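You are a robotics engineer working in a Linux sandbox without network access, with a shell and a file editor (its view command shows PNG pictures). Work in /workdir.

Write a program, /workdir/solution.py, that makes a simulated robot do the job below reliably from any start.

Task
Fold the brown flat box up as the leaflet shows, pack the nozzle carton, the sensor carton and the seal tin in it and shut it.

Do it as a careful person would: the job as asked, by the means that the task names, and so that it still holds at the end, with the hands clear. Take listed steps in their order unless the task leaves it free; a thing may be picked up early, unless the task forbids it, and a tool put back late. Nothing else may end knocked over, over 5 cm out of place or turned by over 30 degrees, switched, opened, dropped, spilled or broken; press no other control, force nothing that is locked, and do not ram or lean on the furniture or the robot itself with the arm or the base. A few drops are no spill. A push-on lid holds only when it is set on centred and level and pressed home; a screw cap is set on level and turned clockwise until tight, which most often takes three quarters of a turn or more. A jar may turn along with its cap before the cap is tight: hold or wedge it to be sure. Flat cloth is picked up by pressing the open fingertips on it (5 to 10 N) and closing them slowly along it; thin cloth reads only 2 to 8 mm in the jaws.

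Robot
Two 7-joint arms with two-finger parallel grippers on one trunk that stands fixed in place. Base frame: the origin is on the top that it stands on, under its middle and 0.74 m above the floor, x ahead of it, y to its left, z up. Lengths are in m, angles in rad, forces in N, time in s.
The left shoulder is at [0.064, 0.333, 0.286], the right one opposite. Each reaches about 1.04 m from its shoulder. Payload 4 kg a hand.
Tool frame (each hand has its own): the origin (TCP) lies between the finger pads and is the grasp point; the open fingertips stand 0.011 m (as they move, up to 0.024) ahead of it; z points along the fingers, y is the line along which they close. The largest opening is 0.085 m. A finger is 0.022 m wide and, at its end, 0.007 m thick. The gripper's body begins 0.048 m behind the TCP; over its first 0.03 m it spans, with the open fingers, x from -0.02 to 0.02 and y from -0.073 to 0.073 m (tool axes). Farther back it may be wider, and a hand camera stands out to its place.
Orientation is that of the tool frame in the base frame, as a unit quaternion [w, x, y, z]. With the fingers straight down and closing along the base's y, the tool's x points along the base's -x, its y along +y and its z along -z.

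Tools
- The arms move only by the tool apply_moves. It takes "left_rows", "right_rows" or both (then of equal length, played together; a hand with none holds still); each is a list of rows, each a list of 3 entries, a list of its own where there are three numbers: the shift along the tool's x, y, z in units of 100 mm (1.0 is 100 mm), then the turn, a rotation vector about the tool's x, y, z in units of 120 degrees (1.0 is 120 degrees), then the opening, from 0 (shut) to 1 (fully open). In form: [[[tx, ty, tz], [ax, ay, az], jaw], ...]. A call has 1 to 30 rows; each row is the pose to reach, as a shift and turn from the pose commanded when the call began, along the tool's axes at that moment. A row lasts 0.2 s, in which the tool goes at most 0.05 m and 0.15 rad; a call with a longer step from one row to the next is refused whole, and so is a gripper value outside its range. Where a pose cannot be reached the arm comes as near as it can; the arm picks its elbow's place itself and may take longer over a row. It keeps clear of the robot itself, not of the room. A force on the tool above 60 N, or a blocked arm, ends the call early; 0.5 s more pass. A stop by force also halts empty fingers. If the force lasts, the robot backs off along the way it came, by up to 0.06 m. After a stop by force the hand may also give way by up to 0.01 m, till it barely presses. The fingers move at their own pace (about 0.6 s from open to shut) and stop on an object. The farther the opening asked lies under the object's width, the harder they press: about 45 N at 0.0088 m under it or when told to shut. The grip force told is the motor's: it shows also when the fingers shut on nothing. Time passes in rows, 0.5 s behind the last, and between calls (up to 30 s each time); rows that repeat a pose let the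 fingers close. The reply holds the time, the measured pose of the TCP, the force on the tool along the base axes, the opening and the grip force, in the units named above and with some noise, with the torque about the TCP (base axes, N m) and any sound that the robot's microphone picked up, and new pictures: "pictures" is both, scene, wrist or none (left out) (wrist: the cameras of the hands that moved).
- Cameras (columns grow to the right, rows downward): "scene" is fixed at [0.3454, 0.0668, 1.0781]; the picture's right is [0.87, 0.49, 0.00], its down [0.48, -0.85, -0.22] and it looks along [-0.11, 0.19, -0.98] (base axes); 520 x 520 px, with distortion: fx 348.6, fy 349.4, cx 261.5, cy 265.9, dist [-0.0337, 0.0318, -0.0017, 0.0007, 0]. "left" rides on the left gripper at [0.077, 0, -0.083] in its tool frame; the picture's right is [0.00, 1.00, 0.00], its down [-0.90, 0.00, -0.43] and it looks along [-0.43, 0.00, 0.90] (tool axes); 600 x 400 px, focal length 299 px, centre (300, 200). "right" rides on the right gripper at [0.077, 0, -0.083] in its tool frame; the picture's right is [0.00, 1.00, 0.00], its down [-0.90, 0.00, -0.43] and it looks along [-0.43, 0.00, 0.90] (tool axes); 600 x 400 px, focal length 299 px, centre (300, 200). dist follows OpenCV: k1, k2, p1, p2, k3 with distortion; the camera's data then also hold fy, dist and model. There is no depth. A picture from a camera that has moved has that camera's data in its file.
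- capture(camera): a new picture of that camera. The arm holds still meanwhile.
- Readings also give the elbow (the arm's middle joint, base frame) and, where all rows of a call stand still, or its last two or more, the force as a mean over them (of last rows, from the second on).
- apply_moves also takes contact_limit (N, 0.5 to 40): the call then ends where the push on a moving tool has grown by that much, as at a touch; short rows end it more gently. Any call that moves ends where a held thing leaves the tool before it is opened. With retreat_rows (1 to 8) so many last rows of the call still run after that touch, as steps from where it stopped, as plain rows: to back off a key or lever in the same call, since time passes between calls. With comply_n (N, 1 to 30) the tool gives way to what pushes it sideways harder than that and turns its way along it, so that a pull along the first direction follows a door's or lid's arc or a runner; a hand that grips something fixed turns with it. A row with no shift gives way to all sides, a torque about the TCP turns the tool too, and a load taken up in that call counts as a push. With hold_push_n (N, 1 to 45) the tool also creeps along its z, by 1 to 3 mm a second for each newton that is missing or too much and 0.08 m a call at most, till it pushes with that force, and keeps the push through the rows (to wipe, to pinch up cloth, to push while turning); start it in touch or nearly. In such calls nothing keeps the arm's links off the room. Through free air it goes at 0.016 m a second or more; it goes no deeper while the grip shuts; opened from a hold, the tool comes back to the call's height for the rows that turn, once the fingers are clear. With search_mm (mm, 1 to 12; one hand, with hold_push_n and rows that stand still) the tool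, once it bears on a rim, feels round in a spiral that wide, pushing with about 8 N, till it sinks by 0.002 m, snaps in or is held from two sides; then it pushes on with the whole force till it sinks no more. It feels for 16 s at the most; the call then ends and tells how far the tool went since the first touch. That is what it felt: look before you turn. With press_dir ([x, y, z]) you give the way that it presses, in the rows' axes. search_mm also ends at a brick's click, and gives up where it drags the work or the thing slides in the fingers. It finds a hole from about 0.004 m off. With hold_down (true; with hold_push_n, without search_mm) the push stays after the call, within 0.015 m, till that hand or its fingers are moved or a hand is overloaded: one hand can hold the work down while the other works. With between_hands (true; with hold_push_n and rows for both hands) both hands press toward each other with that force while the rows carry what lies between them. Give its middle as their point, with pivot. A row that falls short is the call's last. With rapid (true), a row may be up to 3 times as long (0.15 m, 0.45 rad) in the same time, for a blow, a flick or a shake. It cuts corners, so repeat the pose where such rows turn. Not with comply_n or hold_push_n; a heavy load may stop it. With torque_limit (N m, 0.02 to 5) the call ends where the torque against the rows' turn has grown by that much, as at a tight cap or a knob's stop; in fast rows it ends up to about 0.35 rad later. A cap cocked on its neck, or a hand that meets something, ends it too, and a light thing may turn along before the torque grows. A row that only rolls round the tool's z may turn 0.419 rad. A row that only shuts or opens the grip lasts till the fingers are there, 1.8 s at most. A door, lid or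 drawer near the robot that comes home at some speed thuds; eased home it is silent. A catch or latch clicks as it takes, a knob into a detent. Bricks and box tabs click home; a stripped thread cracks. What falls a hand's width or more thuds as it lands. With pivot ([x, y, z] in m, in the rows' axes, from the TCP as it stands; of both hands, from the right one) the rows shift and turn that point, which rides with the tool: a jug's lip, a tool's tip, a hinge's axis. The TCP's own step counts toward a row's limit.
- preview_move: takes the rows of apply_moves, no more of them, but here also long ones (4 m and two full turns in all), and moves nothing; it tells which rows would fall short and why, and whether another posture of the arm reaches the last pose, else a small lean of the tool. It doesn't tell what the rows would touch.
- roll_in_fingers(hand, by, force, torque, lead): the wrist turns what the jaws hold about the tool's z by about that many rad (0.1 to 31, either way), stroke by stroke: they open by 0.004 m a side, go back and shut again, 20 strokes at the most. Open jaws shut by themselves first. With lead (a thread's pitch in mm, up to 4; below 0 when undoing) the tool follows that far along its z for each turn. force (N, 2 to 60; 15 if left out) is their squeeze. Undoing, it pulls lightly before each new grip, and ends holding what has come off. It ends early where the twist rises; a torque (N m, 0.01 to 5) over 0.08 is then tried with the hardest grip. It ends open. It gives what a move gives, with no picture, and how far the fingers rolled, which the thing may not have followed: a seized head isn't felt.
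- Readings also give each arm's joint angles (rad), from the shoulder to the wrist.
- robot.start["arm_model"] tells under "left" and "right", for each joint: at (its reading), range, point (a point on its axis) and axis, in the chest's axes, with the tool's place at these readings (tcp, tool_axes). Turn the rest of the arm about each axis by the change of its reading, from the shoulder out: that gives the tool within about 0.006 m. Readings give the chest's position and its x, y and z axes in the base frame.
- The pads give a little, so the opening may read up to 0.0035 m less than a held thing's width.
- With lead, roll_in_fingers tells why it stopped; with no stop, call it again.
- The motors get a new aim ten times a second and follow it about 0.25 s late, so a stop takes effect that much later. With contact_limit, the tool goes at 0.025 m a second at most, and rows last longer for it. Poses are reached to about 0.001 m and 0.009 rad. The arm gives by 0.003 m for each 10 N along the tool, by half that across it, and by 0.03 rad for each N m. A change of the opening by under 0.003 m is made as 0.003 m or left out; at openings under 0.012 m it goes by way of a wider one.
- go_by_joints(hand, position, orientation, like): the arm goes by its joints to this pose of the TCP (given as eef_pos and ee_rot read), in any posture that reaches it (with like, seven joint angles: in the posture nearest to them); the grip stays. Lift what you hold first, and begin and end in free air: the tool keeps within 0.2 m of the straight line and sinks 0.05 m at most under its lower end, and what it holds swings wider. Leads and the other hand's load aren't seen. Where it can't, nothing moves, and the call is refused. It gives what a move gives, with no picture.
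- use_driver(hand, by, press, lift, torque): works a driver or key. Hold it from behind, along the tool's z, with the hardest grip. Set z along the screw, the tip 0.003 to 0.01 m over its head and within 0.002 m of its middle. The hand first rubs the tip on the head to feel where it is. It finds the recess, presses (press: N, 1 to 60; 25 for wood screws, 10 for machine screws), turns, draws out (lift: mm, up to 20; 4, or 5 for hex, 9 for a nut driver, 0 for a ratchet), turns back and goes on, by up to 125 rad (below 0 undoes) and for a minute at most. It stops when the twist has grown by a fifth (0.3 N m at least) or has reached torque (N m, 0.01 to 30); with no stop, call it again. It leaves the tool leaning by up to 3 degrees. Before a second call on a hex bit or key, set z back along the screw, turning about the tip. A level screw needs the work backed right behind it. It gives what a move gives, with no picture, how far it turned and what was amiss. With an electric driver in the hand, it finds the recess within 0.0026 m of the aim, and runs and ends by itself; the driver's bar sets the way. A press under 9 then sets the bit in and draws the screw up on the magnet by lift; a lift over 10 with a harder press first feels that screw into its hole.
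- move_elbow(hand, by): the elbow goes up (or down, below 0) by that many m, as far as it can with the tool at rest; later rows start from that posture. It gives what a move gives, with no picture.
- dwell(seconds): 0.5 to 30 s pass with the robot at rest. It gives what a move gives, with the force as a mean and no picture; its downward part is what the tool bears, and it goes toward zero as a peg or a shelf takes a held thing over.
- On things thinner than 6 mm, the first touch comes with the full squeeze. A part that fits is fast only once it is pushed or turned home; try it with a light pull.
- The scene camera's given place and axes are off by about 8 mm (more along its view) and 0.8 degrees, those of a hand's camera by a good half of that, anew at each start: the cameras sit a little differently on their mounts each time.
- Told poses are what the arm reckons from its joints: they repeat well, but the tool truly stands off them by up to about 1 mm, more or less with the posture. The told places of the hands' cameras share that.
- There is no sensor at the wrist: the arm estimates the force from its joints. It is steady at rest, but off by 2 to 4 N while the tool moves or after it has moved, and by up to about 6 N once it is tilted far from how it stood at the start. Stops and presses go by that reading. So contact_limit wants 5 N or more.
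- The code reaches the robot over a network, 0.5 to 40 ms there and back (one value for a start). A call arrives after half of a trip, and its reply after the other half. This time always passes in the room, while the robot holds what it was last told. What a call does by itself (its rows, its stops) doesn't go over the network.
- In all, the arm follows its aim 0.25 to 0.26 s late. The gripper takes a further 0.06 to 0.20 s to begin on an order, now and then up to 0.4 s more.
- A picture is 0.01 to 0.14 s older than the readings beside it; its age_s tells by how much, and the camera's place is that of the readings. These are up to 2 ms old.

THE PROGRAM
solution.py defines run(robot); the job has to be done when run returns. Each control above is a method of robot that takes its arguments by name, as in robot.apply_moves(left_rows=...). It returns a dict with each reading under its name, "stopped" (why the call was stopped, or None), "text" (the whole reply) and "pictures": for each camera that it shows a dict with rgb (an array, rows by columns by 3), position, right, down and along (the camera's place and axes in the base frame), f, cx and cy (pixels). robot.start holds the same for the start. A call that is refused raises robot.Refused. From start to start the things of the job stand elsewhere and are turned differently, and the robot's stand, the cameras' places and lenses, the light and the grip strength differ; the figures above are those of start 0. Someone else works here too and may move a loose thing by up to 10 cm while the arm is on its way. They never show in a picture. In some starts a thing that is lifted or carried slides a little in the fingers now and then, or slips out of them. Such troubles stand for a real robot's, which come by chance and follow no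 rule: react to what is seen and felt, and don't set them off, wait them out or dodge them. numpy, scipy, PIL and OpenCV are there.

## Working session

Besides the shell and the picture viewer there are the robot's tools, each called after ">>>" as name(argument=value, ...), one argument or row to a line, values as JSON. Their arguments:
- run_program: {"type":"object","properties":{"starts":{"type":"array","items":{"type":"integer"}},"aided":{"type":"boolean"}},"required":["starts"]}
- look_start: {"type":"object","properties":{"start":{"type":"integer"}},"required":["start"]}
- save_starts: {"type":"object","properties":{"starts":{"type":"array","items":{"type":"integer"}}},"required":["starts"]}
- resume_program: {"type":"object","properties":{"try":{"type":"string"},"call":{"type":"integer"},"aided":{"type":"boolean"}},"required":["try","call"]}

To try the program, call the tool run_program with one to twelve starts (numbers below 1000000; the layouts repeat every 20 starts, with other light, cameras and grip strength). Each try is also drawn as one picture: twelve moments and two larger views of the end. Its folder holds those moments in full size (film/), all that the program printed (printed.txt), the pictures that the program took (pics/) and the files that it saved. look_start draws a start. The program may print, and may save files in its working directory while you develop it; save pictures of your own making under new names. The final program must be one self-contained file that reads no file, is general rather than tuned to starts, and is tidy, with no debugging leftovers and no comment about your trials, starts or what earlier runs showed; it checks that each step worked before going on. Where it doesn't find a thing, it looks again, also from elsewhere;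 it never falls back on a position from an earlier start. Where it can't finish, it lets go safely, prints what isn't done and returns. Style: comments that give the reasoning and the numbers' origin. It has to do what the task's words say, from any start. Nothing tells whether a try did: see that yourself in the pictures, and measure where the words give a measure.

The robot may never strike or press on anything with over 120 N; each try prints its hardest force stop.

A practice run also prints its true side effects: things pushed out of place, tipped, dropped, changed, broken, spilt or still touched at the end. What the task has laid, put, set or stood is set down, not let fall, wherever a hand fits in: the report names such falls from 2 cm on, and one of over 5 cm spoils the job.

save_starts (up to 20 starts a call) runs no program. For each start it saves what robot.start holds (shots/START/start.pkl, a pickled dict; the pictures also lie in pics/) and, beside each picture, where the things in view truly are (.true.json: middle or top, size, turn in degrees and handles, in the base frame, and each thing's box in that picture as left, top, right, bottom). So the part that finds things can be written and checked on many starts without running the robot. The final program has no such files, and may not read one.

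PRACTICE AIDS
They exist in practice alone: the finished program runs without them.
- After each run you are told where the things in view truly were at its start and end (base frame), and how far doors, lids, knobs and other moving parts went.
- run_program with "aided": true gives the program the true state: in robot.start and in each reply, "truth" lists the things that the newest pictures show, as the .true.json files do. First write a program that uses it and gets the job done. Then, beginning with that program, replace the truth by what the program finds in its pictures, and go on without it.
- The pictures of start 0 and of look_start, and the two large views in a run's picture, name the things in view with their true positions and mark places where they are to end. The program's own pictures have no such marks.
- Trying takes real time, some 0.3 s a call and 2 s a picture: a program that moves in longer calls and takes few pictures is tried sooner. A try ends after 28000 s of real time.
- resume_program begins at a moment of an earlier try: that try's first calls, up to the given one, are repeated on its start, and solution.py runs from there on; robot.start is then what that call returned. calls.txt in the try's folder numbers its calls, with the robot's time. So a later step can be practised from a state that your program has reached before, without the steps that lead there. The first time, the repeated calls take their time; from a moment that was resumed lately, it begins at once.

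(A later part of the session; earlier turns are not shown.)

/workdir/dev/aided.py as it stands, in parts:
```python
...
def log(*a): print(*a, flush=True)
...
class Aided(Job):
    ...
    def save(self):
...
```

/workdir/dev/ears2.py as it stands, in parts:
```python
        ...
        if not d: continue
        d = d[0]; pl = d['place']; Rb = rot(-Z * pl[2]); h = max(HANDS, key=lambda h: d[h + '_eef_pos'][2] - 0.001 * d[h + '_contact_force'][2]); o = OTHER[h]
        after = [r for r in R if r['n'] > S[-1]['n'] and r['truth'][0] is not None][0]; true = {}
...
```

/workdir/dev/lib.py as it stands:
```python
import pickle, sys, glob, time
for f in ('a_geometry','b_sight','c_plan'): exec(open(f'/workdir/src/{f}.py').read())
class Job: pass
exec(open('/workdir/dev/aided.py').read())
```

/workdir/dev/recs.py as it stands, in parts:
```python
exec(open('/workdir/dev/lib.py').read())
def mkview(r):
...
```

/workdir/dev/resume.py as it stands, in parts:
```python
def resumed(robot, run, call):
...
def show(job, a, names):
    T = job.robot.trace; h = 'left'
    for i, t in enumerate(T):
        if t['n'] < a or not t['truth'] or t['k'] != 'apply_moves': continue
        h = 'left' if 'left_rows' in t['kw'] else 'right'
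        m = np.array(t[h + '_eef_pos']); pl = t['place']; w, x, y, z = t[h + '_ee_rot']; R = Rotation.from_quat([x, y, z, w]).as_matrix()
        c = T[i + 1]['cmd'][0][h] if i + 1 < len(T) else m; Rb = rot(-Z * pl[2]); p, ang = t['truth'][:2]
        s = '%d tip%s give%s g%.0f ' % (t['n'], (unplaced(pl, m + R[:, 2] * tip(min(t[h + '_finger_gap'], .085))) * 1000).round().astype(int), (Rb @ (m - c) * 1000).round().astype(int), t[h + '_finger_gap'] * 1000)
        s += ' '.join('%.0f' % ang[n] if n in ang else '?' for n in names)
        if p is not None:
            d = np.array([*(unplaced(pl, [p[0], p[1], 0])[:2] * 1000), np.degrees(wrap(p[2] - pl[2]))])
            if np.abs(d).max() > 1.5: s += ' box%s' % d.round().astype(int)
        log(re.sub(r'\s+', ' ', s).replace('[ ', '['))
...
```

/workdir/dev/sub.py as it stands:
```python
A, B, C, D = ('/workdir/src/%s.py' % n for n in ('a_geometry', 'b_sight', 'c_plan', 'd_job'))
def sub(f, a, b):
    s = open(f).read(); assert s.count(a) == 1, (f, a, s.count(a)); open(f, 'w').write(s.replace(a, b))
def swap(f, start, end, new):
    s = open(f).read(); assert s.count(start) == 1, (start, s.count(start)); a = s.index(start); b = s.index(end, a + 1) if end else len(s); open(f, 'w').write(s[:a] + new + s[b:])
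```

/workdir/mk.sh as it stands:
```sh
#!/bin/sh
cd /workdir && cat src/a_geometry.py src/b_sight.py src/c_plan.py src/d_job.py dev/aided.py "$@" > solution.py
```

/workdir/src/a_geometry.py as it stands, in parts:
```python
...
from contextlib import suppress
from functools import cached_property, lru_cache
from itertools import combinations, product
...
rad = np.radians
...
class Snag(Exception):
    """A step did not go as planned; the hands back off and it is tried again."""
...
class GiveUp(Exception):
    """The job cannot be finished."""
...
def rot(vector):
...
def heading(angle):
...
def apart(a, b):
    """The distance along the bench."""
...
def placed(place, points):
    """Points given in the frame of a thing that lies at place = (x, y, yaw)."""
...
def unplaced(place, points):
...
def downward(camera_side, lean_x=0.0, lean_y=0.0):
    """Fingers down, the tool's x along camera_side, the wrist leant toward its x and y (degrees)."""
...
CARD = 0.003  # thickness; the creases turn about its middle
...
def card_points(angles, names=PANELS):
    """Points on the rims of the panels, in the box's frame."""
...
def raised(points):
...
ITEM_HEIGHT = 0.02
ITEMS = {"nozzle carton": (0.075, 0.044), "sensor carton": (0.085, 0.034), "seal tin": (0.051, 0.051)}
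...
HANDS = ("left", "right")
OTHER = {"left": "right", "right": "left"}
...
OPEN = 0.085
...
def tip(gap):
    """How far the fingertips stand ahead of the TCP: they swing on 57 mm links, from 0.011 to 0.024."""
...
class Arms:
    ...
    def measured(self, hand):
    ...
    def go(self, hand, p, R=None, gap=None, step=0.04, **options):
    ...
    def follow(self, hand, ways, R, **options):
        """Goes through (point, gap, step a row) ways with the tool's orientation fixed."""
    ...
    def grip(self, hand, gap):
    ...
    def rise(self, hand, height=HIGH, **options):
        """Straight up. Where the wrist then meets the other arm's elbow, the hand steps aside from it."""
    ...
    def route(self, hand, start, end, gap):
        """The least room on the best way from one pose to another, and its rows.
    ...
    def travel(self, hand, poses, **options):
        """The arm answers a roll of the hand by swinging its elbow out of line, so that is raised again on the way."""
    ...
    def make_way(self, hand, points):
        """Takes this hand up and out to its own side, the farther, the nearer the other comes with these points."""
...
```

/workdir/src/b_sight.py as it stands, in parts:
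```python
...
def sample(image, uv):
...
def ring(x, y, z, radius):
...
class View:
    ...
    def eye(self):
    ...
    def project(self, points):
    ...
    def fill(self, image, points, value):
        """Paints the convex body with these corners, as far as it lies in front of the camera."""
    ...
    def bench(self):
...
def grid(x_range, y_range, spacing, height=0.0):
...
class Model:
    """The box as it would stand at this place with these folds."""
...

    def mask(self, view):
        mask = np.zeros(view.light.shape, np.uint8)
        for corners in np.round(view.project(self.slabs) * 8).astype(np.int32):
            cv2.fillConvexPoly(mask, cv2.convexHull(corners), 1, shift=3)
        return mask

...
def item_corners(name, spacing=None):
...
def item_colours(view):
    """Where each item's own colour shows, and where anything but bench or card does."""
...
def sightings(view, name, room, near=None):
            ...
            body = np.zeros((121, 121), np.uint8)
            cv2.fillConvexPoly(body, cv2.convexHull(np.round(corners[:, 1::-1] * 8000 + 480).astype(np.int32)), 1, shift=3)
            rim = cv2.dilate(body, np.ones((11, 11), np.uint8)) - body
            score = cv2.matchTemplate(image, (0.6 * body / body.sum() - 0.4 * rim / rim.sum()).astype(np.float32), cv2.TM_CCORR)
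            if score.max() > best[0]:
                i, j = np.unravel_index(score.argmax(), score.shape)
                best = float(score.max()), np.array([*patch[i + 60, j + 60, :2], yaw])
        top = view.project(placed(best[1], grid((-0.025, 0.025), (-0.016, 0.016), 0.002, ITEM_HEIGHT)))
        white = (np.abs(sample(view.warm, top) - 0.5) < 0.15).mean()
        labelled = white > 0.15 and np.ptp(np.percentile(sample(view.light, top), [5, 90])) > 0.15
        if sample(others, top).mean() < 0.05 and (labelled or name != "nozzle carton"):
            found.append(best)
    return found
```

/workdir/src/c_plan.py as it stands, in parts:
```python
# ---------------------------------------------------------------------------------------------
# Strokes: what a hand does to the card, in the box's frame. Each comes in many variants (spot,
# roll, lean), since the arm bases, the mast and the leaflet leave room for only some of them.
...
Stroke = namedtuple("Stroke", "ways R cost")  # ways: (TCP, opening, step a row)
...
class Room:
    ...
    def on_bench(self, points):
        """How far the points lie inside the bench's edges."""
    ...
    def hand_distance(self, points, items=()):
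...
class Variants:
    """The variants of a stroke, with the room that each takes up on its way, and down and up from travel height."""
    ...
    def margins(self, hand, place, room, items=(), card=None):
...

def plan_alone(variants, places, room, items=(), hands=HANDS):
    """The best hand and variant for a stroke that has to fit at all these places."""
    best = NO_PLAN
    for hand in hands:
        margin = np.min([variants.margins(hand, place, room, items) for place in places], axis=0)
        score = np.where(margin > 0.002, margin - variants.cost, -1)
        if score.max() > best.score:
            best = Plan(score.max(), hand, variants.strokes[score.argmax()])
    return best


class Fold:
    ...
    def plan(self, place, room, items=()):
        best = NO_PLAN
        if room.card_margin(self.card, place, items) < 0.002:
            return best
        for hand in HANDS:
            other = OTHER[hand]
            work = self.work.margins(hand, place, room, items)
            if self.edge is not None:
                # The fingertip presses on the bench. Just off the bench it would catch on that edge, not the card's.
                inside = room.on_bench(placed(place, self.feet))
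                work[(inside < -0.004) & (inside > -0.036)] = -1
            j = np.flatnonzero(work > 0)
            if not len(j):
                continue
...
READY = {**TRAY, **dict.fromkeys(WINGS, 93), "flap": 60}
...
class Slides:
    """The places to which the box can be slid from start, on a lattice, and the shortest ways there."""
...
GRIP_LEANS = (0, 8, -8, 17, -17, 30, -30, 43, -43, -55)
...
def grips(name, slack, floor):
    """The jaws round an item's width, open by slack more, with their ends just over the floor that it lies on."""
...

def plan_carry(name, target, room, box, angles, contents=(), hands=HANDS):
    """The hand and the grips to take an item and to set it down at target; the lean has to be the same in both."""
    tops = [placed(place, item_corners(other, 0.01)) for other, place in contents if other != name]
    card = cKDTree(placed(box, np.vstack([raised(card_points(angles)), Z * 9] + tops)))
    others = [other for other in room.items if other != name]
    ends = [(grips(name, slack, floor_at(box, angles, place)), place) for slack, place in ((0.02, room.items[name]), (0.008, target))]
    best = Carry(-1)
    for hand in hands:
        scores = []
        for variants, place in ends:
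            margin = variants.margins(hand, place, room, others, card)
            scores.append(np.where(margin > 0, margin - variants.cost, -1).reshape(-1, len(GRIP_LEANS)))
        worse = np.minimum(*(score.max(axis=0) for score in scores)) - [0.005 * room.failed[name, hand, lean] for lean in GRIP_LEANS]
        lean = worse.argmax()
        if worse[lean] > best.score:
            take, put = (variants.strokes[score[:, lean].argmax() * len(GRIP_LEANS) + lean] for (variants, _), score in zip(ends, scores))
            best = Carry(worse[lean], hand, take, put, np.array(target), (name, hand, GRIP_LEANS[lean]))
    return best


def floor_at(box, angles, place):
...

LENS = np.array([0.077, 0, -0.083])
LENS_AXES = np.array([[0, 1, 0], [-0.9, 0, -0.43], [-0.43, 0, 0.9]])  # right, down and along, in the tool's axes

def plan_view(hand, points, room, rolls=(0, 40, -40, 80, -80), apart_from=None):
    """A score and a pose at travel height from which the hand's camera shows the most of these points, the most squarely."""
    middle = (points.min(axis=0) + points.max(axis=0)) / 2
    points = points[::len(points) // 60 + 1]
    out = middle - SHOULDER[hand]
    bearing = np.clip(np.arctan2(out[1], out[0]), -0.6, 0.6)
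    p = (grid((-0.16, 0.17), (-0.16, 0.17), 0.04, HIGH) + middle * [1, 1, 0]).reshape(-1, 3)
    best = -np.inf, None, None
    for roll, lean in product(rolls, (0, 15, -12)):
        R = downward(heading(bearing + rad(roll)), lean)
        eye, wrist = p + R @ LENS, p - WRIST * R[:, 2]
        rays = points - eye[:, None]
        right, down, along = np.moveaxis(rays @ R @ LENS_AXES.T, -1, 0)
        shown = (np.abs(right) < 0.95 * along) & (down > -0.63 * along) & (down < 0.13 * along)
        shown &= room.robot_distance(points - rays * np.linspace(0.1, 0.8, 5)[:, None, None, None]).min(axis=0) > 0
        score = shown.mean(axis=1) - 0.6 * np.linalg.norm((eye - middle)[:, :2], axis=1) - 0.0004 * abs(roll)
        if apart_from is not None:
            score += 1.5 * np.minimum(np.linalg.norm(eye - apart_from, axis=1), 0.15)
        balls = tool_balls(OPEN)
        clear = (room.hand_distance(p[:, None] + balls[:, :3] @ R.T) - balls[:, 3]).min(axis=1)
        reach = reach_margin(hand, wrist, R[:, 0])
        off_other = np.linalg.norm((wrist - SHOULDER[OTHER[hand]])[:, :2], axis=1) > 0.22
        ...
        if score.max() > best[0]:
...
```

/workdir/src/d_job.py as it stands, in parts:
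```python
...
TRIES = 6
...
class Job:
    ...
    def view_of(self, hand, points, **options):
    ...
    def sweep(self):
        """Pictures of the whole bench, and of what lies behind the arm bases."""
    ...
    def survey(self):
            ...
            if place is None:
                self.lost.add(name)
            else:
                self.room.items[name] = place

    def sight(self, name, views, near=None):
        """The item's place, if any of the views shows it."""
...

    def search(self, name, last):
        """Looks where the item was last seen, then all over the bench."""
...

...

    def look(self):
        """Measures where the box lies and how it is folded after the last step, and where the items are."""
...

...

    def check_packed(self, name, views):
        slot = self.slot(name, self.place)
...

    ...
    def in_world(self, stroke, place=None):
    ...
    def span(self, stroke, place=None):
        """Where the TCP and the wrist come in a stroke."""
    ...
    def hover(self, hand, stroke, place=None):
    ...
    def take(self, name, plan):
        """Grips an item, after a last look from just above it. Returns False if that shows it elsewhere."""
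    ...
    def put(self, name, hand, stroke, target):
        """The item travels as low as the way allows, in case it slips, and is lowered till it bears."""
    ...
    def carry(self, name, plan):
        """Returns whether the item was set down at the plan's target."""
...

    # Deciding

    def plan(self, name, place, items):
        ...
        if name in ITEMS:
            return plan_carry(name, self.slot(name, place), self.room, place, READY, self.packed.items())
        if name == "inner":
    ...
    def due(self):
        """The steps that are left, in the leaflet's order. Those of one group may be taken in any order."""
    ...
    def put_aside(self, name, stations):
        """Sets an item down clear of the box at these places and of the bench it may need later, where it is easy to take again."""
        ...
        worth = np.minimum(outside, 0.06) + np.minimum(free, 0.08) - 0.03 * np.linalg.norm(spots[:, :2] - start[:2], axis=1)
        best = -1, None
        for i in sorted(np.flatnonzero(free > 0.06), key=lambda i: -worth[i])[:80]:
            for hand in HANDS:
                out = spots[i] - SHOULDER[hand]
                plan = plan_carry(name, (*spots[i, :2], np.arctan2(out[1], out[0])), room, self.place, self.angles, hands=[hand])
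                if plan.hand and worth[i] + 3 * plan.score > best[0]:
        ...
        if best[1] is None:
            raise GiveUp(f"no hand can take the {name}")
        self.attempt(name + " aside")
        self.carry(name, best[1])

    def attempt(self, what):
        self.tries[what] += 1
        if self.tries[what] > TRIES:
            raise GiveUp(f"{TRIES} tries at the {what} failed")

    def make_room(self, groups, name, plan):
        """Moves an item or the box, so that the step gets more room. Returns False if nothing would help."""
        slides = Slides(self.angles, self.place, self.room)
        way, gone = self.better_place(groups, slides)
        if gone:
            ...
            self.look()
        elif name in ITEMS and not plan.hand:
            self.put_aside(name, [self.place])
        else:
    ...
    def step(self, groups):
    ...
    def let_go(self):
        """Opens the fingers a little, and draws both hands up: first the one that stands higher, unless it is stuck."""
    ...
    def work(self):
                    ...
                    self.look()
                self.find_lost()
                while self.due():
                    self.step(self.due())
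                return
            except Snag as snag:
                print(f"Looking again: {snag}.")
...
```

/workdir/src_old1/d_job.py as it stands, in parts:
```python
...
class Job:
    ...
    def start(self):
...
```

```bash
cd /workdir; cat > /tmp/e1.py <<'EOF'
exec(open('/workdir/dev/sub.py').read())
sub(B, '''    def mask(self, view):
        mask = np.zeros(view.light.shape, np.uint8)
        for corners in np.round(view.project(self.slabs) * 8).astype(np.int32):
''', '''    def mask(self, view, taller_than=0.0):
        mask = np.zeros(view.light.shape, np.uint8)
        for corners in np.round(view.project(self.slabs[self.slabs[..., 2].max(axis=1) > taller_than]) * 8).astype(np.int32):
''')
sub(B, '''        white = (np.abs(sample(view.warm, top) - 0.5) < 0.15).mean()
        labelled = white > 0.15 and np.ptp(np.percentile(sample(view.light, top), [5, 90])) > 0.15
        if sample(others, top).mean() < 0.05 and (labelled or name != "nozzle carton"):
            found.append(best)
    return found
''', '''        warm = sample(view.warm, top)
        labelled = (np.abs(warm - 0.5) < 0.15).mean() > 0.15 and np.ptp(np.percentile(sample(view.light, top), [5, 90])) > 0.15
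        # A patch of glare can pass for the nozzle carton's outline, but has neither its label nor its deep blue underside.
        if sample(others, top).mean() < 0.05 and (name != "nozzle carton" or labelled or np.median(warm) < -0.3):
            found.append(best)
    return found


def item_field(view, name, box):
    """1 where the item's colour shows, and the label that adjoins it; -1 where it can't be, not even behind standing card."""
    own = item_colours(view)[0][name]
    label = (np.abs(view.warm - 0.5) < 0.2) & (np.abs(view.green) < 0.1)
    solid = cv2.morphologyEx((own | label) * view.clear, cv2.MORPH_CLOSE, np.ones((3, 3), np.uint8))
    numbers = cv2.connectedComponents(cv2.morphologyEx(solid, cv2.MORPH_OPEN, np.ones((4, 4), np.uint8)))[1]
    share = np.bincount(numbers.ravel(), own.ravel()) / np.bincount(numbers.ravel())
    item = (numbers > 0) & (share[numbers] > 0.2)
    return np.select([view.clear == 0, item, box.mask(view, 0.02) > 0], [0, 1, -0.2], -1).astype(np.float32)


def likeliest_spot(views, fields, x_range, y_range):
    """The point over the bench at which the most views show the item."""
    spots = np.vstack([grid(x_range, y_range, 0.006, z).reshape(-1, 3) for z in (0.01, 0.025, 0.04, 0.06)])
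    return spots[sum(sample(cv2.blur(field, (15, 15)), view.project(spots)) for view, field in zip(views, fields)).argmax()]


def body_corners(name, middle, axes):
    return middle + (item_corners(name) - Z * ITEM_HEIGHT / 2) @ axes.T


def fit_body(views, name, box, near):
    """The middle and axes of an item that may stand or lean anyhow, from its outlines in several views; or None."""
    fields = [item_field(view, name, box) for view in views]

    def cover(values):
        """The sum of the fields within its outlines, and their area. It can't reach into the bench."""
        corners = body_corners(name, values[:3], rot(values[3:]))
        total, area = -3e7 * min(corners[:, 2].min(), 0) ** 2, 1
        for view, field in zip(views, fields):
            mask = np.zeros(field.shape, np.uint8)
            view.fill(mask, corners, 1)
            total += cv2.mean(field, mask)[0] * cv2.countNonZero(mask)
            area += cv2.countNonZero(mask & view.clear)
        return total, area

    def refined(values):
        steps = np.vstack([np.zeros(6), np.diag([0.008] * 3 + [0.3] * 3)])
        return minimize(lambda v: -cover(v)[0], values, method="Nelder-Mead",
                        options={"initial_simplex": values + steps, "xatol": 0.01, "fatol": 10}).x

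    middle = likeliest_spot(views, fields, near[0] + np.array([-0.15, 0.15]), near[1] + np.array([-0.15, 0.15]))
    guesses = []
    for turn in Rotation.random(150, random_state=0):
        sunk = min(body_corners(name, middle, turn.as_matrix())[:, 2].min(), 0)
        guesses.append(np.array([*middle - Z * sunk, *turn.as_rotvec()]))
    fits = [refined(values) for values in sorted(guesses, key=lambda v: -cover(v)[0])[:5]]
    best = refined(max(fits, key=lambda v: cover(v)[0]))
    total, area = cover(best)
    return (best[:3], rot(best[3:])) if total > 0.45 * area else None
''')
sub(C, '''def plan_carry(name, target, room, box, angles, contents=(), hands=HANDS):
    """The hand and the grips to take an item and to set it down at target; the lean has to be the same in both."""
    tops = [placed(place, item_corners(other, 0.01)) for other, place in contents if other != name]
    card = cKDTree(placed(box, np.vstack([raised(card_points(angles)), Z * 9] + tops)))
''', '''def obstacles(box, angles, contents):
    """Points on the card that stands, and on the items in the box."""
    tops = [placed(place, item_corners(name, 0.01)) for name, place in contents.items()]
    return placed(box, np.vstack([raised(card_points(angles)), [9, 9, 9]] + tops))


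def plan_carry(name, target, room, card, floor, hands=HANDS):
    """The hand and the grips to take an item and to set it down at target; the lean has to be the same in both."""
    card = cKDTree(card)
''')
sub(C, "grips(name, slack, floor_at(box, angles, place))", "grips(name, slack, floor(place))")
sub(C, '''LENS = np.array(''', '''def plan_draw(name, middle, axes, room, card):
    """Shut fingertips pressed on an item draw it to where there is more room. One that stands or leans goes flat on the way."""
    up = axes[:, 2] * np.sign(axes[2, 2])
    corners = body_corners(name, middle, axes)
    steep = up[2] < 0.6
    spot = middle + up * ITEM_HEIGHT / 2
    if steep:
        spot = corners[corners[:, 2] > corners[:, 2].max() - 0.018].mean(axis=0) * [1, 1, 0] + Z * corners[:, 2].max()
    others = [other for other in room.items if other != name]
    ways = np.array([heading(a) for a in rad(range(0, 360, 15))])
    paths = spot * [1, 1, 0] + ways[:, None] * np.array([[0.015], [0.03], [0.045], [0.06]])
    free = np.minimum.reduce([cKDTree(card[:, :2]).query(paths[..., :2])[0], room.hand_distance(paths, others), room.on_bench(paths)])
    worth = np.minimum(free, 0.06).mean(axis=1) + 0.03 * (np.abs(ways @ up) if up[2] < 0.2 else ways @ up)
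    way = ways[worth.argmax()] * (0.055 if steep else 0.035)
    strokes = []
    for roll, lean in product(rad(range(0, 360, 30)), (0, 15, -15, 30, -30)):
        R = downward(heading(roll), lean)
        p = spot - tip(0) * R[:, 2]
        track = [(p + Z * 0.06, 0.0, 0.045), (p + Z * 0.025, 0.0, 0.015), (p - Z * 0.012, 0.0, 0.004), (p + way, 0.0, 0.002)]
        strokes.append(Stroke(track, R, 0.0003 * abs(lean)))
    return plan_alone(Variants(strokes), [np.zeros(3)], room, others, cKDTree(card))


LENS = np.array(''')
sub(C, "def plan_alone(variants, places, room, items=(), hands=HANDS):", "def plan_alone(variants, places, room, items=(), card=None):")
sub(C, '''    for hand in hands:
        margin = np.min([variants.margins(hand, place, room, items) for place in places], axis=0)''', '''    for hand in HANDS:
        margin = np.min([variants.margins(hand, place, room, items, card) for place in places], axis=0)''')
sub(C, "rolls=(0, 40, -40, 80, -80), apart_from=None):", "rolls=(0, 40, -40, 80, -80), apart_from=()):")
sub(C, '''        if apart_from is not None:
            score += 1.5 * np.minimum(np.linalg.norm(eye - apart_from, axis=1), 0.15)
''', '''        for view in apart_from:
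            score += 1.5 * np.minimum(np.linalg.norm(eye - view.eye, axis=1), 0.15)
''')
swap(D, '    def search(self, name, last):', '    def look(self):', '''    def views_of(self, points, count):
        """Pictures from some way apart, by the hand that is best placed for them."""
        hand = max(HANDS, key=lambda h: plan_view(h, points, self.room)[0] - 0.3 * apart(self.arms.p[h], points.mean(axis=0)))
        views = []
        for _ in range(count):
            views.append(self.view_of(hand, points, apart_from=views))
        return views

    def search(self, name, last):
        """The item's middle and axes. Looks where it was last seen, then all over the bench."""
        box = Model(self.place, self.angles)
        for near in [last] * (last is not None) + [None]:
            if near is None:
                views = self.sweep()
                near = likeliest_spot(views, [item_field(view, name, box) for view in views], self.room.bench[:2], self.room.bench[2:])
            body = fit_body(self.views_of(ring(*near[:2], 0.02, 0.08), 4), name, box, near)
            if body:
                return body
        raise Snag(f"the {name} is not in sight")

    def find_lost(self):
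        """Finds the items that fell or were moved, and lays them flat if need be."""
        while self.lost:
            name = min(self.lost)
            middle, axes = self.search(name, self.room.items.get(name))
            self.room.items[name] = np.array([*middle[:2], np.arctan2(axes[1, 0], axes[0, 0])])
            if abs(axes[2, 2]) > 0.95 and middle[2] < 0.022:
                self.lost.remove(name)
            else:
                self.draw_clear(name, middle, axes)

    def box_views(self, after):
        """Two pictures of the box, in which the panels that were just moved count most."""
        points = card_points(self.angles)
        if after:
            points = np.vstack([points, np.resize(card_points({**self.angles, **after}, after), points.shape)])
        return self.views_of(placed(self.place, points), 2)

''')
swap(D, '    def check_packed(self, name, views):', '    # Strokes', '''    def floor(self, place):
        return floor_at(self.place, self.angles, place)

    def check_packed(self, name, views):
        slot = self.slot(name, self.place)
        seen = self.sight(name, views, slot)
        if seen is None:
            seen = self.search(name, slot)[0]
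        if apart(seen, slot) > 0.018:
            print(f"The {name} does not lie where it was put.")
            del self.packed[name]
            self.room.items[name] = seen
            self.lost.add(name)

''')
sub(D, '''    # Deciding
''', '''    def draw_clear(self, name, middle, axes):
        """For an item that the fingers can't get round as it lies."""
        arms = self.arms
        self.attempt(name + " drawn clear")
        plan = plan_draw(name, middle, axes, self.room, obstacles(self.place, self.angles, self.packed))
        if not plan.hand:
            raise GiveUp(f"no hand can get at the {name}")
        hand, here, (ways, R, _) = plan.hand, np.zeros(3), plan.stroke
        self.lost.add(name)
        arms.make_way(OTHER[hand], self.span(plan.stroke, here))
        self.hover(hand, plan.stroke, here)
        arms.follow(hand, ways[:2], R)
        if not arms.follow(hand, ways[2:3], R, contact_limit=5):
            end = ways[3][0] * [1, 1, 0] + Z * arms.p[hand][2]
            arms.go(hand, end, step=ways[3][2], hold_push_n=6, press_dir=(-R[2]).tolist())
            arms.p[hand], arms.R[hand] = arms.measured(hand)
        arms.rise(hand)
        self.look()

    # Deciding
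''')
sub(D, "plan_carry(name, self.slot(name, place), self.room, place, READY, self.packed.items())",
       "plan_carry(name, self.slot(name, place), self.room, obstacles(place, READY, self.packed), partial(floor_at, place, READY))")
sub(A, "from functools import cached_property, lru_cache", "from functools import cached_property, lru_cache, partial")
sub(D, "room, self.place, self.angles, hands=[hand])", "room, standing_card, self.floor, [hand])")
sub(D, '''        best = -1, None
        for i in sorted(np.flatnonzero(free > 0.06)''', '''        best, standing_card = (-1, None), obstacles(self.place, self.angles, self.packed)
        for i in sorted(np.flatnonzero(free > 0.06)''')
sub(D, '''            raise GiveUp(f"no hand can take the {name}")
        self.attempt(name + " aside")
        self.carry(name, best[1])
''', '''            self.draw_clear(name, np.array([*start[:2], self.floor(start) + ITEM_HEIGHT / 2]), rot(Z * start[2]))
        else:
            self.attempt(name + " aside")
            self.carry(name, best[1])
''')
sub(D, '''        slides = Slides(self.angles, self.place, self.room)
        way, gone''', '''        for item, place in self.room.items.items():
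            if self.floor(place):  # it would slide along with the box
                self.put_aside(item, [self.place])
                return True
        slides = Slides(self.angles, self.place, self.room)
        way, gone''')
sub(D, "        elif name in ITEMS and not plan.hand:\n", "        elif name in ITEMS:\n")
sub(D, '''                self.find_lost()
                while self.due():
                    self.step(self.due())
''', '''                while self.due():
                    self.find_lost()
                    self.step(self.due())
''')
sub(D, '''            self.lost.add(name)
            self.room.failed''', '''            self.lost.add(name)
            if "left the tool" in str(snag):
                self.room.items[name] = self.arms.p[plan.hand] * [1, 1, 0]
            self.room.failed''')
sub(C, "- [0.005 * room.failed[name, hand, lean] for lean in GRIP_LEANS]", "- [0.015 * room.failed[name, hand, lean] for lean in GRIP_LEANS]")
EOF
python /tmp/e1.py; grep -n "hands=\|plan_alone(" src/*.py | cut -c1-140; cut -c1-100 runs/070_start26/printed.txt | sed -n 14,22p
```

```text
src/c_plan.py:394:def plan_alone(variants, places, room, items=(), card=None):
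src/c_plan.py:646:def plan_carry(name, target, room, card, floor, hands=HANDS):
src/c_plan.py:690:    return plan_alone(Variants(strokes), [np.zeros(3)], room, others, cKDTree(card))
src/d_job.py:406:            return plan_alone(seats(self.tries["seat"] > 0), [place], self.room, items)
src/d_job.py:408:            return plan_alone(pinches("side" + name[-1]), [place], self.room, items)
#359 wing-(r6) w-=93 
#373 slide[245 50 180] 
#409 wing+(l15) w+=95 moved[8 4 -1]
Looking again: stopped in row 6 (left hand): the held thing left the tool.
#433 NOZZ(l9) 
Looking again: stopped in row 4 (right hand): the held thing left the tool.
#461 NOZZ(r12) 
#491 NOZZ(r14) 
#526 SENS(l6) 
```

```bash
cd /workdir; cat >> dev/aided.py <<'EOF'

def _true_item(job, name, views):
    for v in views:
        for t in v.raw or []:
            if t['name'] == name: return t
def _patch():
    view0, search0, draw0, views0 = Aided.view, Job.search, Job.draw_clear, Job.views_of
    def view(self, hand):
        v = view0(self, hand); v.raw = v.record['raw'] = [t for t in self.robot.last.get('truth') or [] if t['name'] in ITEMS]; return v
    def views_of(self, points, count):
        self.last_views = views0(self, points, count); return self.last_views
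    def search(self, name, last):
        self.tag = 'search ' + name
        try: m, A = search0(self, name, last)
        except Snag:
            t = _true_item(self, name, self.last_views); log('  search FAILED', name, t and (t['centre'], t['tilt'])); raise
        t = _true_item(self, name, self.last_views); s = '  #%d found %s at%s tilt%.0f' % (self.robot.n, name[:4], (unplaced(self.place, m) * 1000).round().astype(int), np.degrees(np.arccos(abs(A[2, 2]))))
        if t: s += ' true tilt%.0f err%s' % (t['tilt'], ((m - t['centre']) * 1000).round().astype(int))
        log(re.sub(r'\s+', ' ', s)); return m, A
    def draw_clear(self, name, middle, axes):
        self.doing += 'DRAW'; self.tag = 'draw'; draw0(self, name, middle, axes)
    Aided.view, Aided.search, Aided.draw_clear, Aided.views_of = view, search, draw_clear, views_of
_patch()
EOF
cat > dev/drops.py <<'EOF'
def drop(job, name, x, y, turn):
    """Lets the item fall at (x, y) in the box's frame."""
    arms = job.arms
    if name in job.packed:
        del job.packed[name]; job.room.items[name] = job.slot(name, job.place)
    for _ in range(3):
        plan = job.plan(name, job.place, list(job.room.items))
        if not plan.hand: log('no plan to drop'); return
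        if job.take(name, plan): break
    hand = plan.hand; ways, R = job.in_world(plan.put, plan.target); R = rot(Z * rad(turn)) @ R
    p = placed(job.place, [x, y, ways[0][0][2]])
    arms.rise(hand, 0.2, carrying=True); arms.travel(hand, arms.route(hand, (arms.p[hand], arms.R[hand]), (p * [1, 1, 0] + Z * 0.2, R), arms.gap[hand])[1], carrying=True)
    arms.go(hand, p, carrying=True); arms.grip(hand, OPEN)
    job.room.items[name] = p * [1, 1, 0]; job.lost.add(name)
def drops(job, cases):
    for name, x, y, turn in cases:
        name = [n for n in ITEMS if n.startswith(name)][0]; job.tries.clear(); log('DROP', name[:4], x, y, turn)
        try: drop(job, name, x / 1000, y / 1000, turn)
        except Snag as e: log('snag in drop', e); job.lost.add(name)
        for snags in range(5):
            try:
                job.let_go(); job.busy = None; job.look()
                while name not in job.packed:
                    job.find_lost(); job.step([[name], ['back'], ['lid']])
                break
            except Snag as e: log('SNAG', e)
            except GiveUp as e: log('GIVEUP', e); return
EOF
cat > /tmp/x.py <<'EOF'
def run(robot):
    job = resumed(robot, '070_start26', 409)
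    try: drops(job, [('nozzle', 0, -55, 0), ('nozzle', -95, 0, 0), ('sensor', 20, -85, 30), ('seal', 75, -20, 0), ('seal', 30, -80, 0)])
    finally: job.save()
EOF
./mk.sh dev/resume.py dev/drops.py /tmp/x.py
```

```text
(no output)
```

>>> resume_program(
  try="070_start26",
  call=409,
  aided=true,
)

```text
start 26: the program ran to its end; ended at 1696 s after 562 calls; force stops 0; side effects: none; picture: runs/076_start26/film.png
truly, at the start (base frame, m): brown flat box middle [0.155, 0.162, 0.002], turned 179.0 degrees; nozzle carton middle [0.273, 0.38, 0.01], turned 118.0 degrees; brown flat box inside top [0.155, 0.16, 0.003], turned 179.0 degrees; sensor carton middle [0.027, -0.197, 0.01], turned 17.0 degrees; seal tin middle [0.191, 0.504, 0.01], turned -48.0 degrees; leaflet middle [0.476, 0.032, 0.133], turned -89.0 degrees; brown flat box left back ear middle [0.265, 0.055, 0.002], turned to 0.0 degrees (shut 90.0, open 0.0); brown flat box left lid wing middle [0.253, -0.05, 0.002], turned to 0.0 degrees (shut 90.0, open 0.0); brown flat box left side middle [0.266, 0.16, 0.002], turned to 0.0 degrees (shut 90.0, open 0.0); brown flat box back wall middle [0.154, 0.056, 0.002], turned to -0.0 degrees (shut 90.0, open 0.0); brown flat box lid middle [0.152, -0.045, 0.002], turned to 0.0 degrees (shut 90.0, open 0.0); brown flat box left front ear middle [0.268, 0.268, 0.002], turned to -0.0 degrees (shut 90.0, open 0.0); brown flat box lid flap middle [0.151, -0.142, 0.002], turned to 0.0 degrees (shut 90.0, open 0.0); brown flat box front wall middle [0.157, 0.268, 0.002], turned to -0.0 degrees (shut 90.0, open 0.0); brown flat box right lid wing middle [0.051, -0.047, 0.002], turned to 0.0 degrees (shut 90.0, open 0.0); brown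 flat box right back ear middle [0.043, 0.058, 0.002], turned to 0.0 degrees (shut 90.0, open 0.0)
truly, at the end (base frame, m): brown flat box middle [0.218, 0.046, 0.002], turned -175.0 degrees; nozzle carton middle [0.245, 0.06, 0.013], turned 3.0 degrees; brown flat box inside top [0.218, 0.044, 0.003], turned -175.0 degrees; sensor carton middle [0.236, 0.002, 0.013], turned -176.0 degrees; seal tin middle [0.172, 0.056, 0.013], turned -99.0 degrees; brown flat box wall top middle [0.211, 0.124, 0.051], turned to 81.2 degrees (shut 90.0, open 0.0); brown flat box left side middle [0.303, 0.053, 0.026], turned to 91.1 degrees (shut 90.0, open 0.0); brown flat box inner wall middle [0.211, 0.12, 0.027], turned to 97.9 degrees (shut 90.0, open 0.0); brown flat box front wall middle [0.211, 0.128, 0.026], turned to 89.5 degrees (shut 90.0, open 0.0); brown flat box left back ear middle [0.282, -0.025, 0.025], turned to 95.5 degrees (shut 90.0, open 0.0); leaflet middle [0.48, 0.032, 0.133], turned -89.0 degrees; brown flat box right side middle [0.132, 0.039, 0.026], turned to 91.0 degrees (shut 90.0, open 0.0); brown flat box right back ear middle [0.165, -0.034, 0.026], turned to 94.7 degrees (shut 90.0, open 0.0); brown flat box back wall middle [0.226, -0.06, 0.002], turned to 0.0 degrees (shut 90.0, open 0.0); brown flat box left lid wing middle [0.315, -0.157, 0.02], turned to 93.3 degrees (shut 90.0, open 0.0); brown flat box lid middle [0.234, -0.161, 0.002], turned to -0.0 degrees (shut 90.0, open 0.0)
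truly, parts that move: brown flat box left back ear turns from 90 (shut) to 0 (open) degrees: 0 at the start, -78.4 to 163.2 on the way, 95.5 at the end; brown flat box left lid wing turns from 90 (shut) to 0 (open) degrees: 0 at the start, 0 to 159.7 on the way, 93.3 at the end; brown flat box left side turns from 90 (shut) to 0 (open) degrees: 0 at the start, 0 to 160.9 on the way, 91.1 at the end; brown flat box back wall turns from 90 (shut) to 0 (open) degrees: -0 at the start, -0.3 to 0.2 on the way, 0 at the end; brown flat box lid turns from 90 (shut) to 0 (open) degrees: 0 at the start, -0.2 to 2 on the way, -0 at the end; brown flat box left front ear turns from 90 (shut) to 0 (open) degrees: -0 at the start, -78.4 to 165.2 on the way, 89.6 at the end; brown flat box lid flap turns from 90 (shut) to 0 (open) degrees: 0 at the start, -0.1 to 112.3 on the way, 64.1 at the end; brown flat box front wall turns from 90 (shut) to 0 (open) degrees: -0 at the start, -0 to 90.4 on the way, 89.5 at the end
DROP nozz 0 -55 0
snag in drop stopped in row 7 (left hand): the held thing left the tool
#426 w+=95 
 #440 found nozz at[ -37 -329 10] tilt2 true tilt0 err[-1 -1 0]
#466 NOZZ(l12) 
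DROP nozz -95 0 0
#495 
 #504 found nozz at[-131 -2 39] tilt57 true tilt121 err[-5 1 2]
#524 DRAW 
 #533 found nozz at[-111 0 41] tilt88 true tilt90 err[-4 -1 3]
#544 DRAW moved[-10 -1 2]
 #554 found nozz at[-104 2 39] tilt61 true tilt62 err[-2 -1 1]
#568 DRAW 
 #578 found nozz at[-119 8 44] tilt87 true tilt90 err[-6 -2 6]
#590 DRAW moved[-7 -1 1]
 #600 found nozz at[-108 9 37] tilt54 true tilt53 err[-4 -1 1]
#616 DRAW 
 #626 found nozz at[-111 9 36] tilt52 true tilt49 err[-4 -2 1]
#638 DRAW moved[-15 -1 2]
 #648 found nozz at[-124 10 13] tilt2 true tilt0 err[-3 0 3]
#678 NOZZ(l15) OFF-nozz[10 0 2]/1NOZZ(l15) 
DROP sens 20 -85 30
#710 
 #729 found sens at[ 52 -142 13] tilt4 true tilt180 err[-1 0 3]
SNAG the sensor carton is not in the fingers
#744 SENS(r6) 
 #756 found sens at[ -7 -150 11] tilt1 true tilt180 err[1 0 1]
#785 SENS(r6) 
DROP seal 75 -20 0
#808 
 #816 found seal at[ 39 -28 18] tilt19 true tilt180 err[-4 0 5]
#826 DRAW 
 #840 found seal at[51 4 17] tilt18 true tilt180 err[-3 -1 4]
#850 DRAW 
 #861 found seal at[ 46 -30 16] tilt12 true tilt180 err[0 0 3]
#884 SEAL(r5) 
DROP seal 30 -80 0
#904 
 #917 found seal at[ 25 -171 13] tilt8 true tilt0 err[-2 0 3]
SNAG stopped in row 6 (right hand): the held thing left the tool
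#942 SEAL(r15) 
 #950 found seal at[ 22 -142 12] tilt4 true tilt0 err[1 0 2]
#971 SEAL(r15)
```

```bash
cd /workdir; cat > dev/m13.py <<'EOF'
exec(open('/workdir/dev/recs.py').read())
def searches(run):
    R = [r for r in pickle.load(open('/workdir/runs/%s/records.pkl' % run, 'rb')) if r['tag'].startswith('search')]
    return [R[i:i + 4] for i in range(0, len(R), 4)]
if __name__ == '__main__':
    tiles = []
    for G in searches(sys.argv[1]):
        name = G[0]['tag'][7:]; t = [t for r in G for t in r['raw'] if t['name'] == name][0]
        if len(sys.argv) > 2 and str(G[-1]['n']) not in sys.argv[2:]: continue
        views = [mkview(r) for r in G]; box = Model(G[0]['place'], G[0]['angles']); t0 = time.time()
        m, A = fit_body(views, name, box, t['centre'])
        print(G[-1]['n'], name[:4], 'tilt %.0f true %.0f' % (np.degrees(np.arccos(abs(A[2, 2]))), t['tilt']), ((m - t['centre']) * 1000).round(), '%.1fs' % (time.time() - t0), 'eyes', [((v.eye - m)[:2] * 100).round().astype(int).tolist() for v in views])
        for v in views:
            f = item_field(v, name, box); im = v.rgb.copy(); k = np.dstack([(f > 0) * 255, (f == 0) * 120, (f == np.float32(-0.2)) * 160]).astype(np.uint8)
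            hull = cv2.convexHull(np.round(v.project(body_corners(name, m, A))).astype(np.int32)); cv2.polylines(k, [hull], True, (255, 255, 255), 1)
            u = np.clip(v.project(m).astype(int), [55, 55], [545, 345]); tiles.append(cv2.resize(np.hstack([x[u[1] - 55:u[1] + 55, u[0] - 55:u[0] + 55] for x in (im, k)]), None, fx=2, fy=2))
    if len(sys.argv) > 2: save('m13', tiles, 4)
EOF
python dev/m13.py 076_start26 504 533 729 816; cat > /tmp/e.py <<'EOF'
exec(open('/workdir/dev/lib.py').read())
T=pickle.load(open('runs/076_start26/trace.pkl','rb'))
for i, t in enumerate(T):
    if t['tag'] == 'draw' and t['k'] == 'apply_moves' and t['n'] < 600 and ('contact_limit' in t['kw'] or 'hold_push_n' in t['kw']):
        h = 'left' if 'left_rows' in t['kw'] else 'right'; pl = t['place']; Rb = rot(-Z * pl[2]); R = t['cmd'][1][h]
        print(re.sub(r'\s+', ' ', '%d rows%d tip%s F%s z%s %s' % (t['n'], len(t['kw'][h + '_rows']), (unplaced(pl, t[h + '_eef_pos'] + R[:, 2] * tip(0)) * 1000).round(), (Rb @ t[h + '_contact_force']).round(), (Rb @ R[:, 2]).round(1), (t['stopped'] or '')[:60])))
EOF
python /tmp/e.py
```

```text
Traceback (most recent call last):
  File "/workdir/dev/m13.py", line 1, in <module>
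    exec(open('/workdir/dev/recs.py').read())
    ~~~~^^^^^^^^^^^^^^^^^^^^^^^^^^^^^^^^^^^^^
  File "<string>", line 1, in <module>
  File "<string>", line 4, in <module>
  File "<string>", line 170, in <module>
  File "<string>", line 154, in _patch
AttributeError: type object 'Job' has no attribute 'search'
Traceback (most recent call last):
  File "/tmp/e.py", line 1, in <module>
    exec(open('/workdir/dev/lib.py').read())
    ~~~~^^^^^^^^^^^^^^^^^^^^^^^^^^^^^^^^^^^^
  File "<string>", line 4, in <module>
  File "<string>", line 170, in <module>
  File "<string>", line 154, in _patch
AttributeError: type object 'Job' has no attribute 'search'
```

View /workdir/pics/m13.png

```text
The path /workdir/pics/m13.png does not exist. Please provide a valid path.
```

```bash
cd /workdir; cat > dev/lib.py <<'EOF'
import pickle, sys, glob, time
for f in ('a_geometry','b_sight','c_plan','d_job'): exec(open(f'/workdir/src/{f}.py').read())
exec(open('/workdir/dev/aided.py').read())
EOF
python dev/m13.py 076_start26 504 533 729 816; python /tmp/e.py
```

```text
504 nozz tilt 56 true 121 [-4. -1.  1.] 0.8s eyes [[-3, 1], [-11, -11], [8, -9], [11, 8]]
533 nozz tilt 88 true 90 [-4. -1.  1.] 0.7s eyes [[3, 1], [-5, -11], [14, -9], [15, 9]]
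729 sens tilt 57 true 180 [-1. -2.  9.] 1.6s eyes [[0, 1], [14, -4], [-3, -15], [17, 11]]
816 seal tilt 22 true 180 [-3. -0.  5.] 0.9s eyes [[2, 1], [-7, -11], [12, -9], [15, 8]]
513 rows10 tip[-151. -6. 73.] F[0. 2. 1.] z[ 0. 0. -1.] stopped in row 10 (left hand): the force on the tool changed
514 rows28 tip[-98. -4. 75.] F[-2. -2. 6.] z[-0. 0. -1.] 
538 rows10 tip[-110. -2. 75.] F[-1. 2. 3.] z[ 0. 0. -1.] stopped in row 10 (left hand): the force on the tool changed
539 rows28 tip[-54. -0. 64.] F[-0. 1. 2.] z[ 0. -0. -1.] 
559 rows10 tip[-84. 1. 73.] F[-1. 0. 3.] z[ 0. 0. -1.] stopped in row 10 (left hand): the force on the tool changed
560 rows28 tip[-134. -23. 82.] F[1. 2. 8.] z[ 0. -0. -1.] 
583 rows10 tip[-120. 6. 74.] F[-1. -0. 1.] z[ 0. 0. -1.] stopped in row 10 (left hand): the force on the tool changed
584 rows28 tip[-67. 5. 61.] F[-1. 0. 1.] z[-0. -0. -1.] 
```

View /workdir/pics/m13.png

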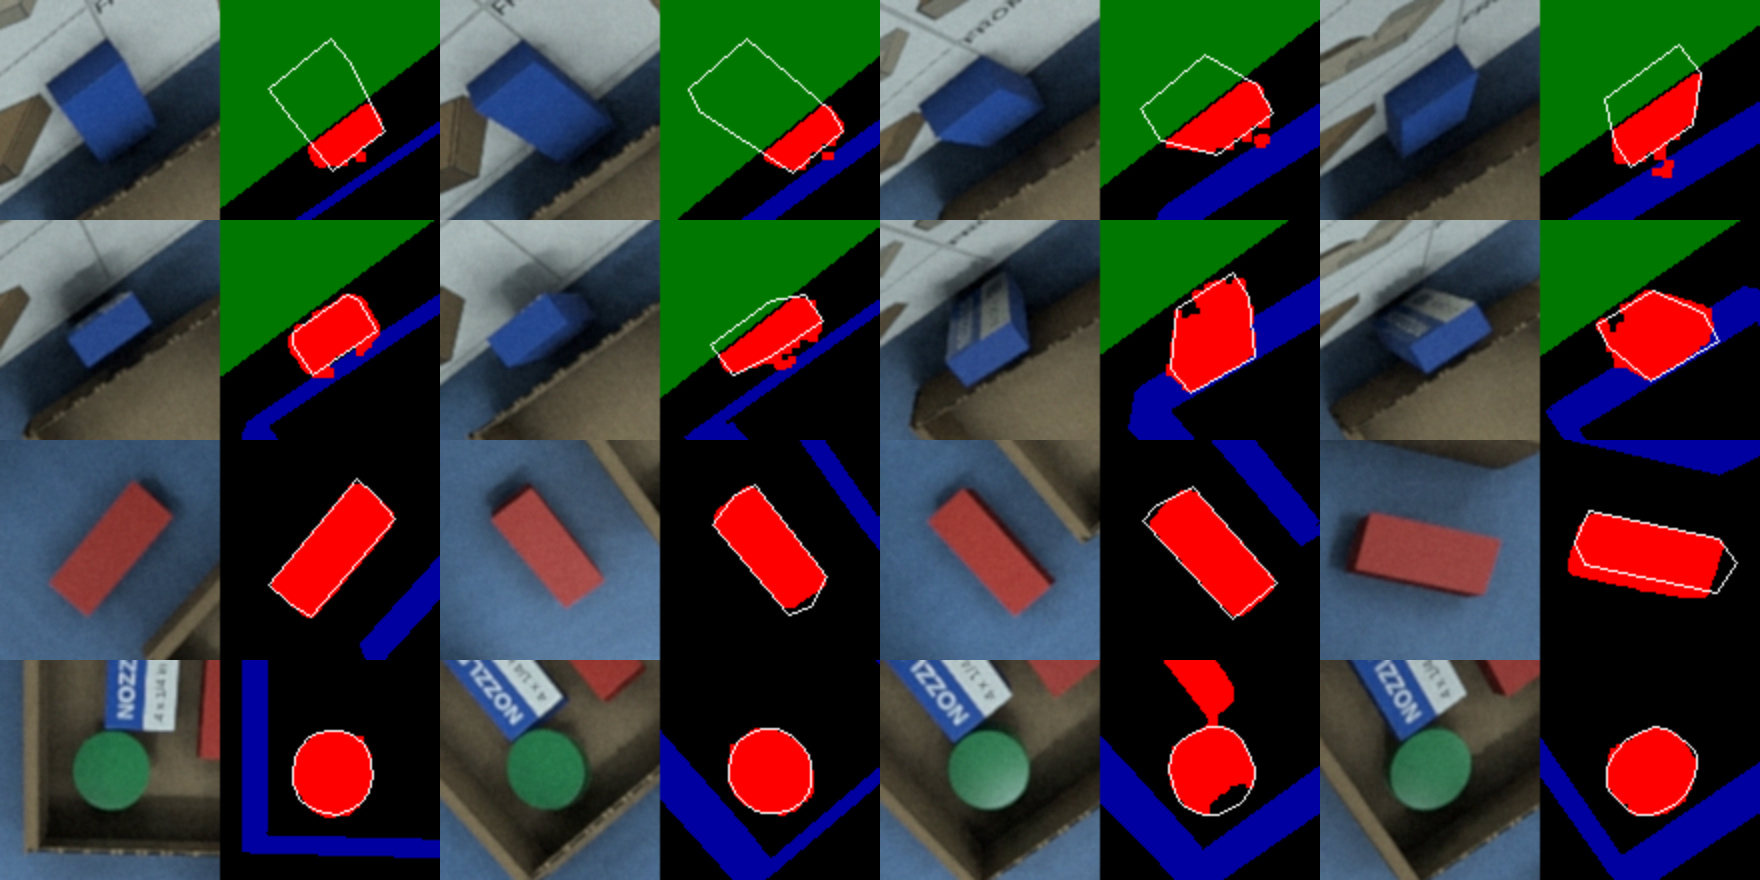

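```bash
cd /workdir; cat > /tmp/e1.py <<'EOF'
exec(open('/workdir/dev/sub.py').read())
swap(B, '    def refined(values):', '    return (best[:3], rot(best[3:])) if total', '''    def best(guesses, count=1):
        return sorted(guesses, key=lambda values: -cover(values)[0])[:count]

    def refined(values, free=range(6)):
        steps = np.diag([0.008] * 3 + [0.3] * 3)[list(free)]
        simplex = np.vstack([np.zeros(len(steps)), np.eye(len(steps))])
        fit = minimize(lambda v: -cover(values + v @ steps)[0], simplex[0], method="Nelder-Mead",
                       options={"initial_simplex": simplex, "xatol": 0.05, "fatol": 10})
        return values + fit.x @ steps

    middle = likeliest_spot(views, fields, near[0] + np.array([-0.15, 0.15]), near[1] + np.array([-0.15, 0.15]))
    lying = [np.array([*middle[:2], (CARD + ITEM_HEIGHT) / 2, 0, 0, yaw]) for yaw in rad(range(0, 180, 15))]
    lying = refined(best(lying)[0], (0, 1, 5))
    turned = [np.array([*middle - Z * min(body_corners(name, middle, turn.as_matrix())[:, 2].min(), 0), *turn.as_rotvec()])
              for turn in Rotation.random(150, random_state=0)]
    turned = refined(best(map(refined, best(turned, 5) + [lying]))[0])
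    # Three more freedoms always fit a little better.
    pose = lying if cover(lying)[0] > 0.88 * cover(turned)[0] else turned
    RATIO.append(cover(lying)[0] / cover(turned)[0])
    total, area = cover(pose)
''')
sub(B, "    return (best[:3], rot(best[3:])) if total", "    return (pose[:3], rot(pose[3:])) if total")
sub(C, '''    paths = spot * [1, 1, 0] + ways[:, None] * np.array([[0.015], [0.03], [0.045], [0.06]])
''', '''    paths = middle * [1, 1, 0] + ways[:, None] * np.arange(0.025, 0.08, 0.01)[:, None]
''')
sub(C, "np.minimum(free, 0.06).mean(axis=1) + 0.03 * (", "np.minimum.accumulate(np.minimum(free, 0.06), axis=1).mean(axis=1) + 0.02 * (")
sub(D, '''        self.attempt(name + " drawn clear")
''', '''        self.attempt(name + " drawn clear", 2 * TRIES)
''')
sub(D, '''    def attempt(self, what):
        self.tries[what] += 1
        if self.tries[what] > TRIES:
            raise GiveUp(f"{TRIES} tries at the {what} failed")
''', '''    def attempt(self, what, most=TRIES):
        self.tries[what] += 1
        if self.tries[what] > most:
            raise GiveUp(f"{most} tries at the {what} failed")
''')
EOF
python /tmp/e1.py; sed -i "s/^def searches/RATIO = []\ndef searches/; s/'eyes', .*/'ratio %.2f' % RATIO[-1])/" dev/m13.py; python dev/m13.py 076_start26; sed -i '/RATIO.append/d' src/b_sight.py; sed -i "s/, 'ratio %.2f' % RATIO\[-1\])/)/" dev/m13.py
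```

```text
440 nozz tilt 0 true 0 [-1.  0.  1.] 1.1s ratio 1.00
504 nozz tilt 0 true 121 [  1.  -8. -26.] 0.8s ratio 0.89
533 nozz tilt 88 true 90 [-4. -1.  1.] 0.8s ratio 0.69
554 nozz tilt 62 true 62 [-2. -1.  3.] 0.9s ratio 0.62
578 nozz tilt 87 true 90 [-6. -1.  6.] 0.8s ratio 0.64
600 nozz tilt 53 true 53 [-4. -1.  0.] 1.1s ratio 0.72
626 nozz tilt 53 true 49 [-4. -1.  1.] 1.1s ratio 0.75
648 nozz tilt 0 true 0 [-3. -0.  1.] 0.9s ratio 0.99
729 sens tilt 0 true 180 [-1.  0.  1.] 1.1s ratio 1.00
756 sens tilt 0 true 180 [1. 0. 1.] 1.0s ratio 0.99
816 seal tilt 0 true 180 [-4.  0. -1.] 1.0s ratio 0.96
840 seal tilt 0 true 180 [-4. -2. -1.] 1.0s ratio 0.95
861 seal tilt 0 true 180 [ 0.  0. -1.] 0.9s ratio 0.97
917 seal tilt 0 true 0 [-2.  0.  1.] 1.2s ratio 0.99
950 seal tilt 0 true 0 [ 0. -0.  1.] 1.1s ratio 1.00
```

```bash
cd /workdir; sed -i 's/cover(lying)\[0\] > 0.88 \*/cover(lying)[0] > 0.92 */' src/b_sight.py; ./mk.sh; python -c "
import ast,sys; ast.parse(open('/workdir/solution.py').read())"; cat > dev/undefined.py <<'EOF'
import ast, builtins, sys
src = ''.join(open('/workdir/src/%s.py' % f).read() for f in ('a_geometry','b_sight','c_plan','d_job'))
tree = ast.parse(src); defined = set(dir(builtins)); loads = {}
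for n in ast.walk(tree):
    if isinstance(n, ast.Name):
        if isinstance(n.ctx, ast.Store): defined.add(n.id)
        else: loads[n.id] = loads.get(n.id, 0) + 1
    elif isinstance(n, (ast.FunctionDef, ast.ClassDef)): defined.add(n.name)
    elif isinstance(n, ast.arg): defined.add(n.arg)
    elif isinstance(n, ast.alias): defined.add(n.asname or n.name)
    elif isinstance(n, ast.ExceptHandler) and n.name: defined.add(n.name)
    elif isinstance(n, ast.Attribute): loads[n.attr] = loads.get(n.attr, 0) + isinstance(n.ctx, ast.Load)
attrs = {n.attr for n in ast.walk(tree) if isinstance(n, ast.Attribute)}
print('undefined', [k for k in loads if k not in defined and k not in attrs])
print('unused', [k for k in defined - set(dir(builtins)) if not loads.get(k)], [k for k in attrs if not loads.get(k)])
print('long lines', sum(len(l) > 130 for l in src.split('\n')), len(src.split('\n')))
EOF
python dev/undefined.py
```

```text
undefined []
unused ['_', 'run', '__init__'] []
long lines 18 2218
```

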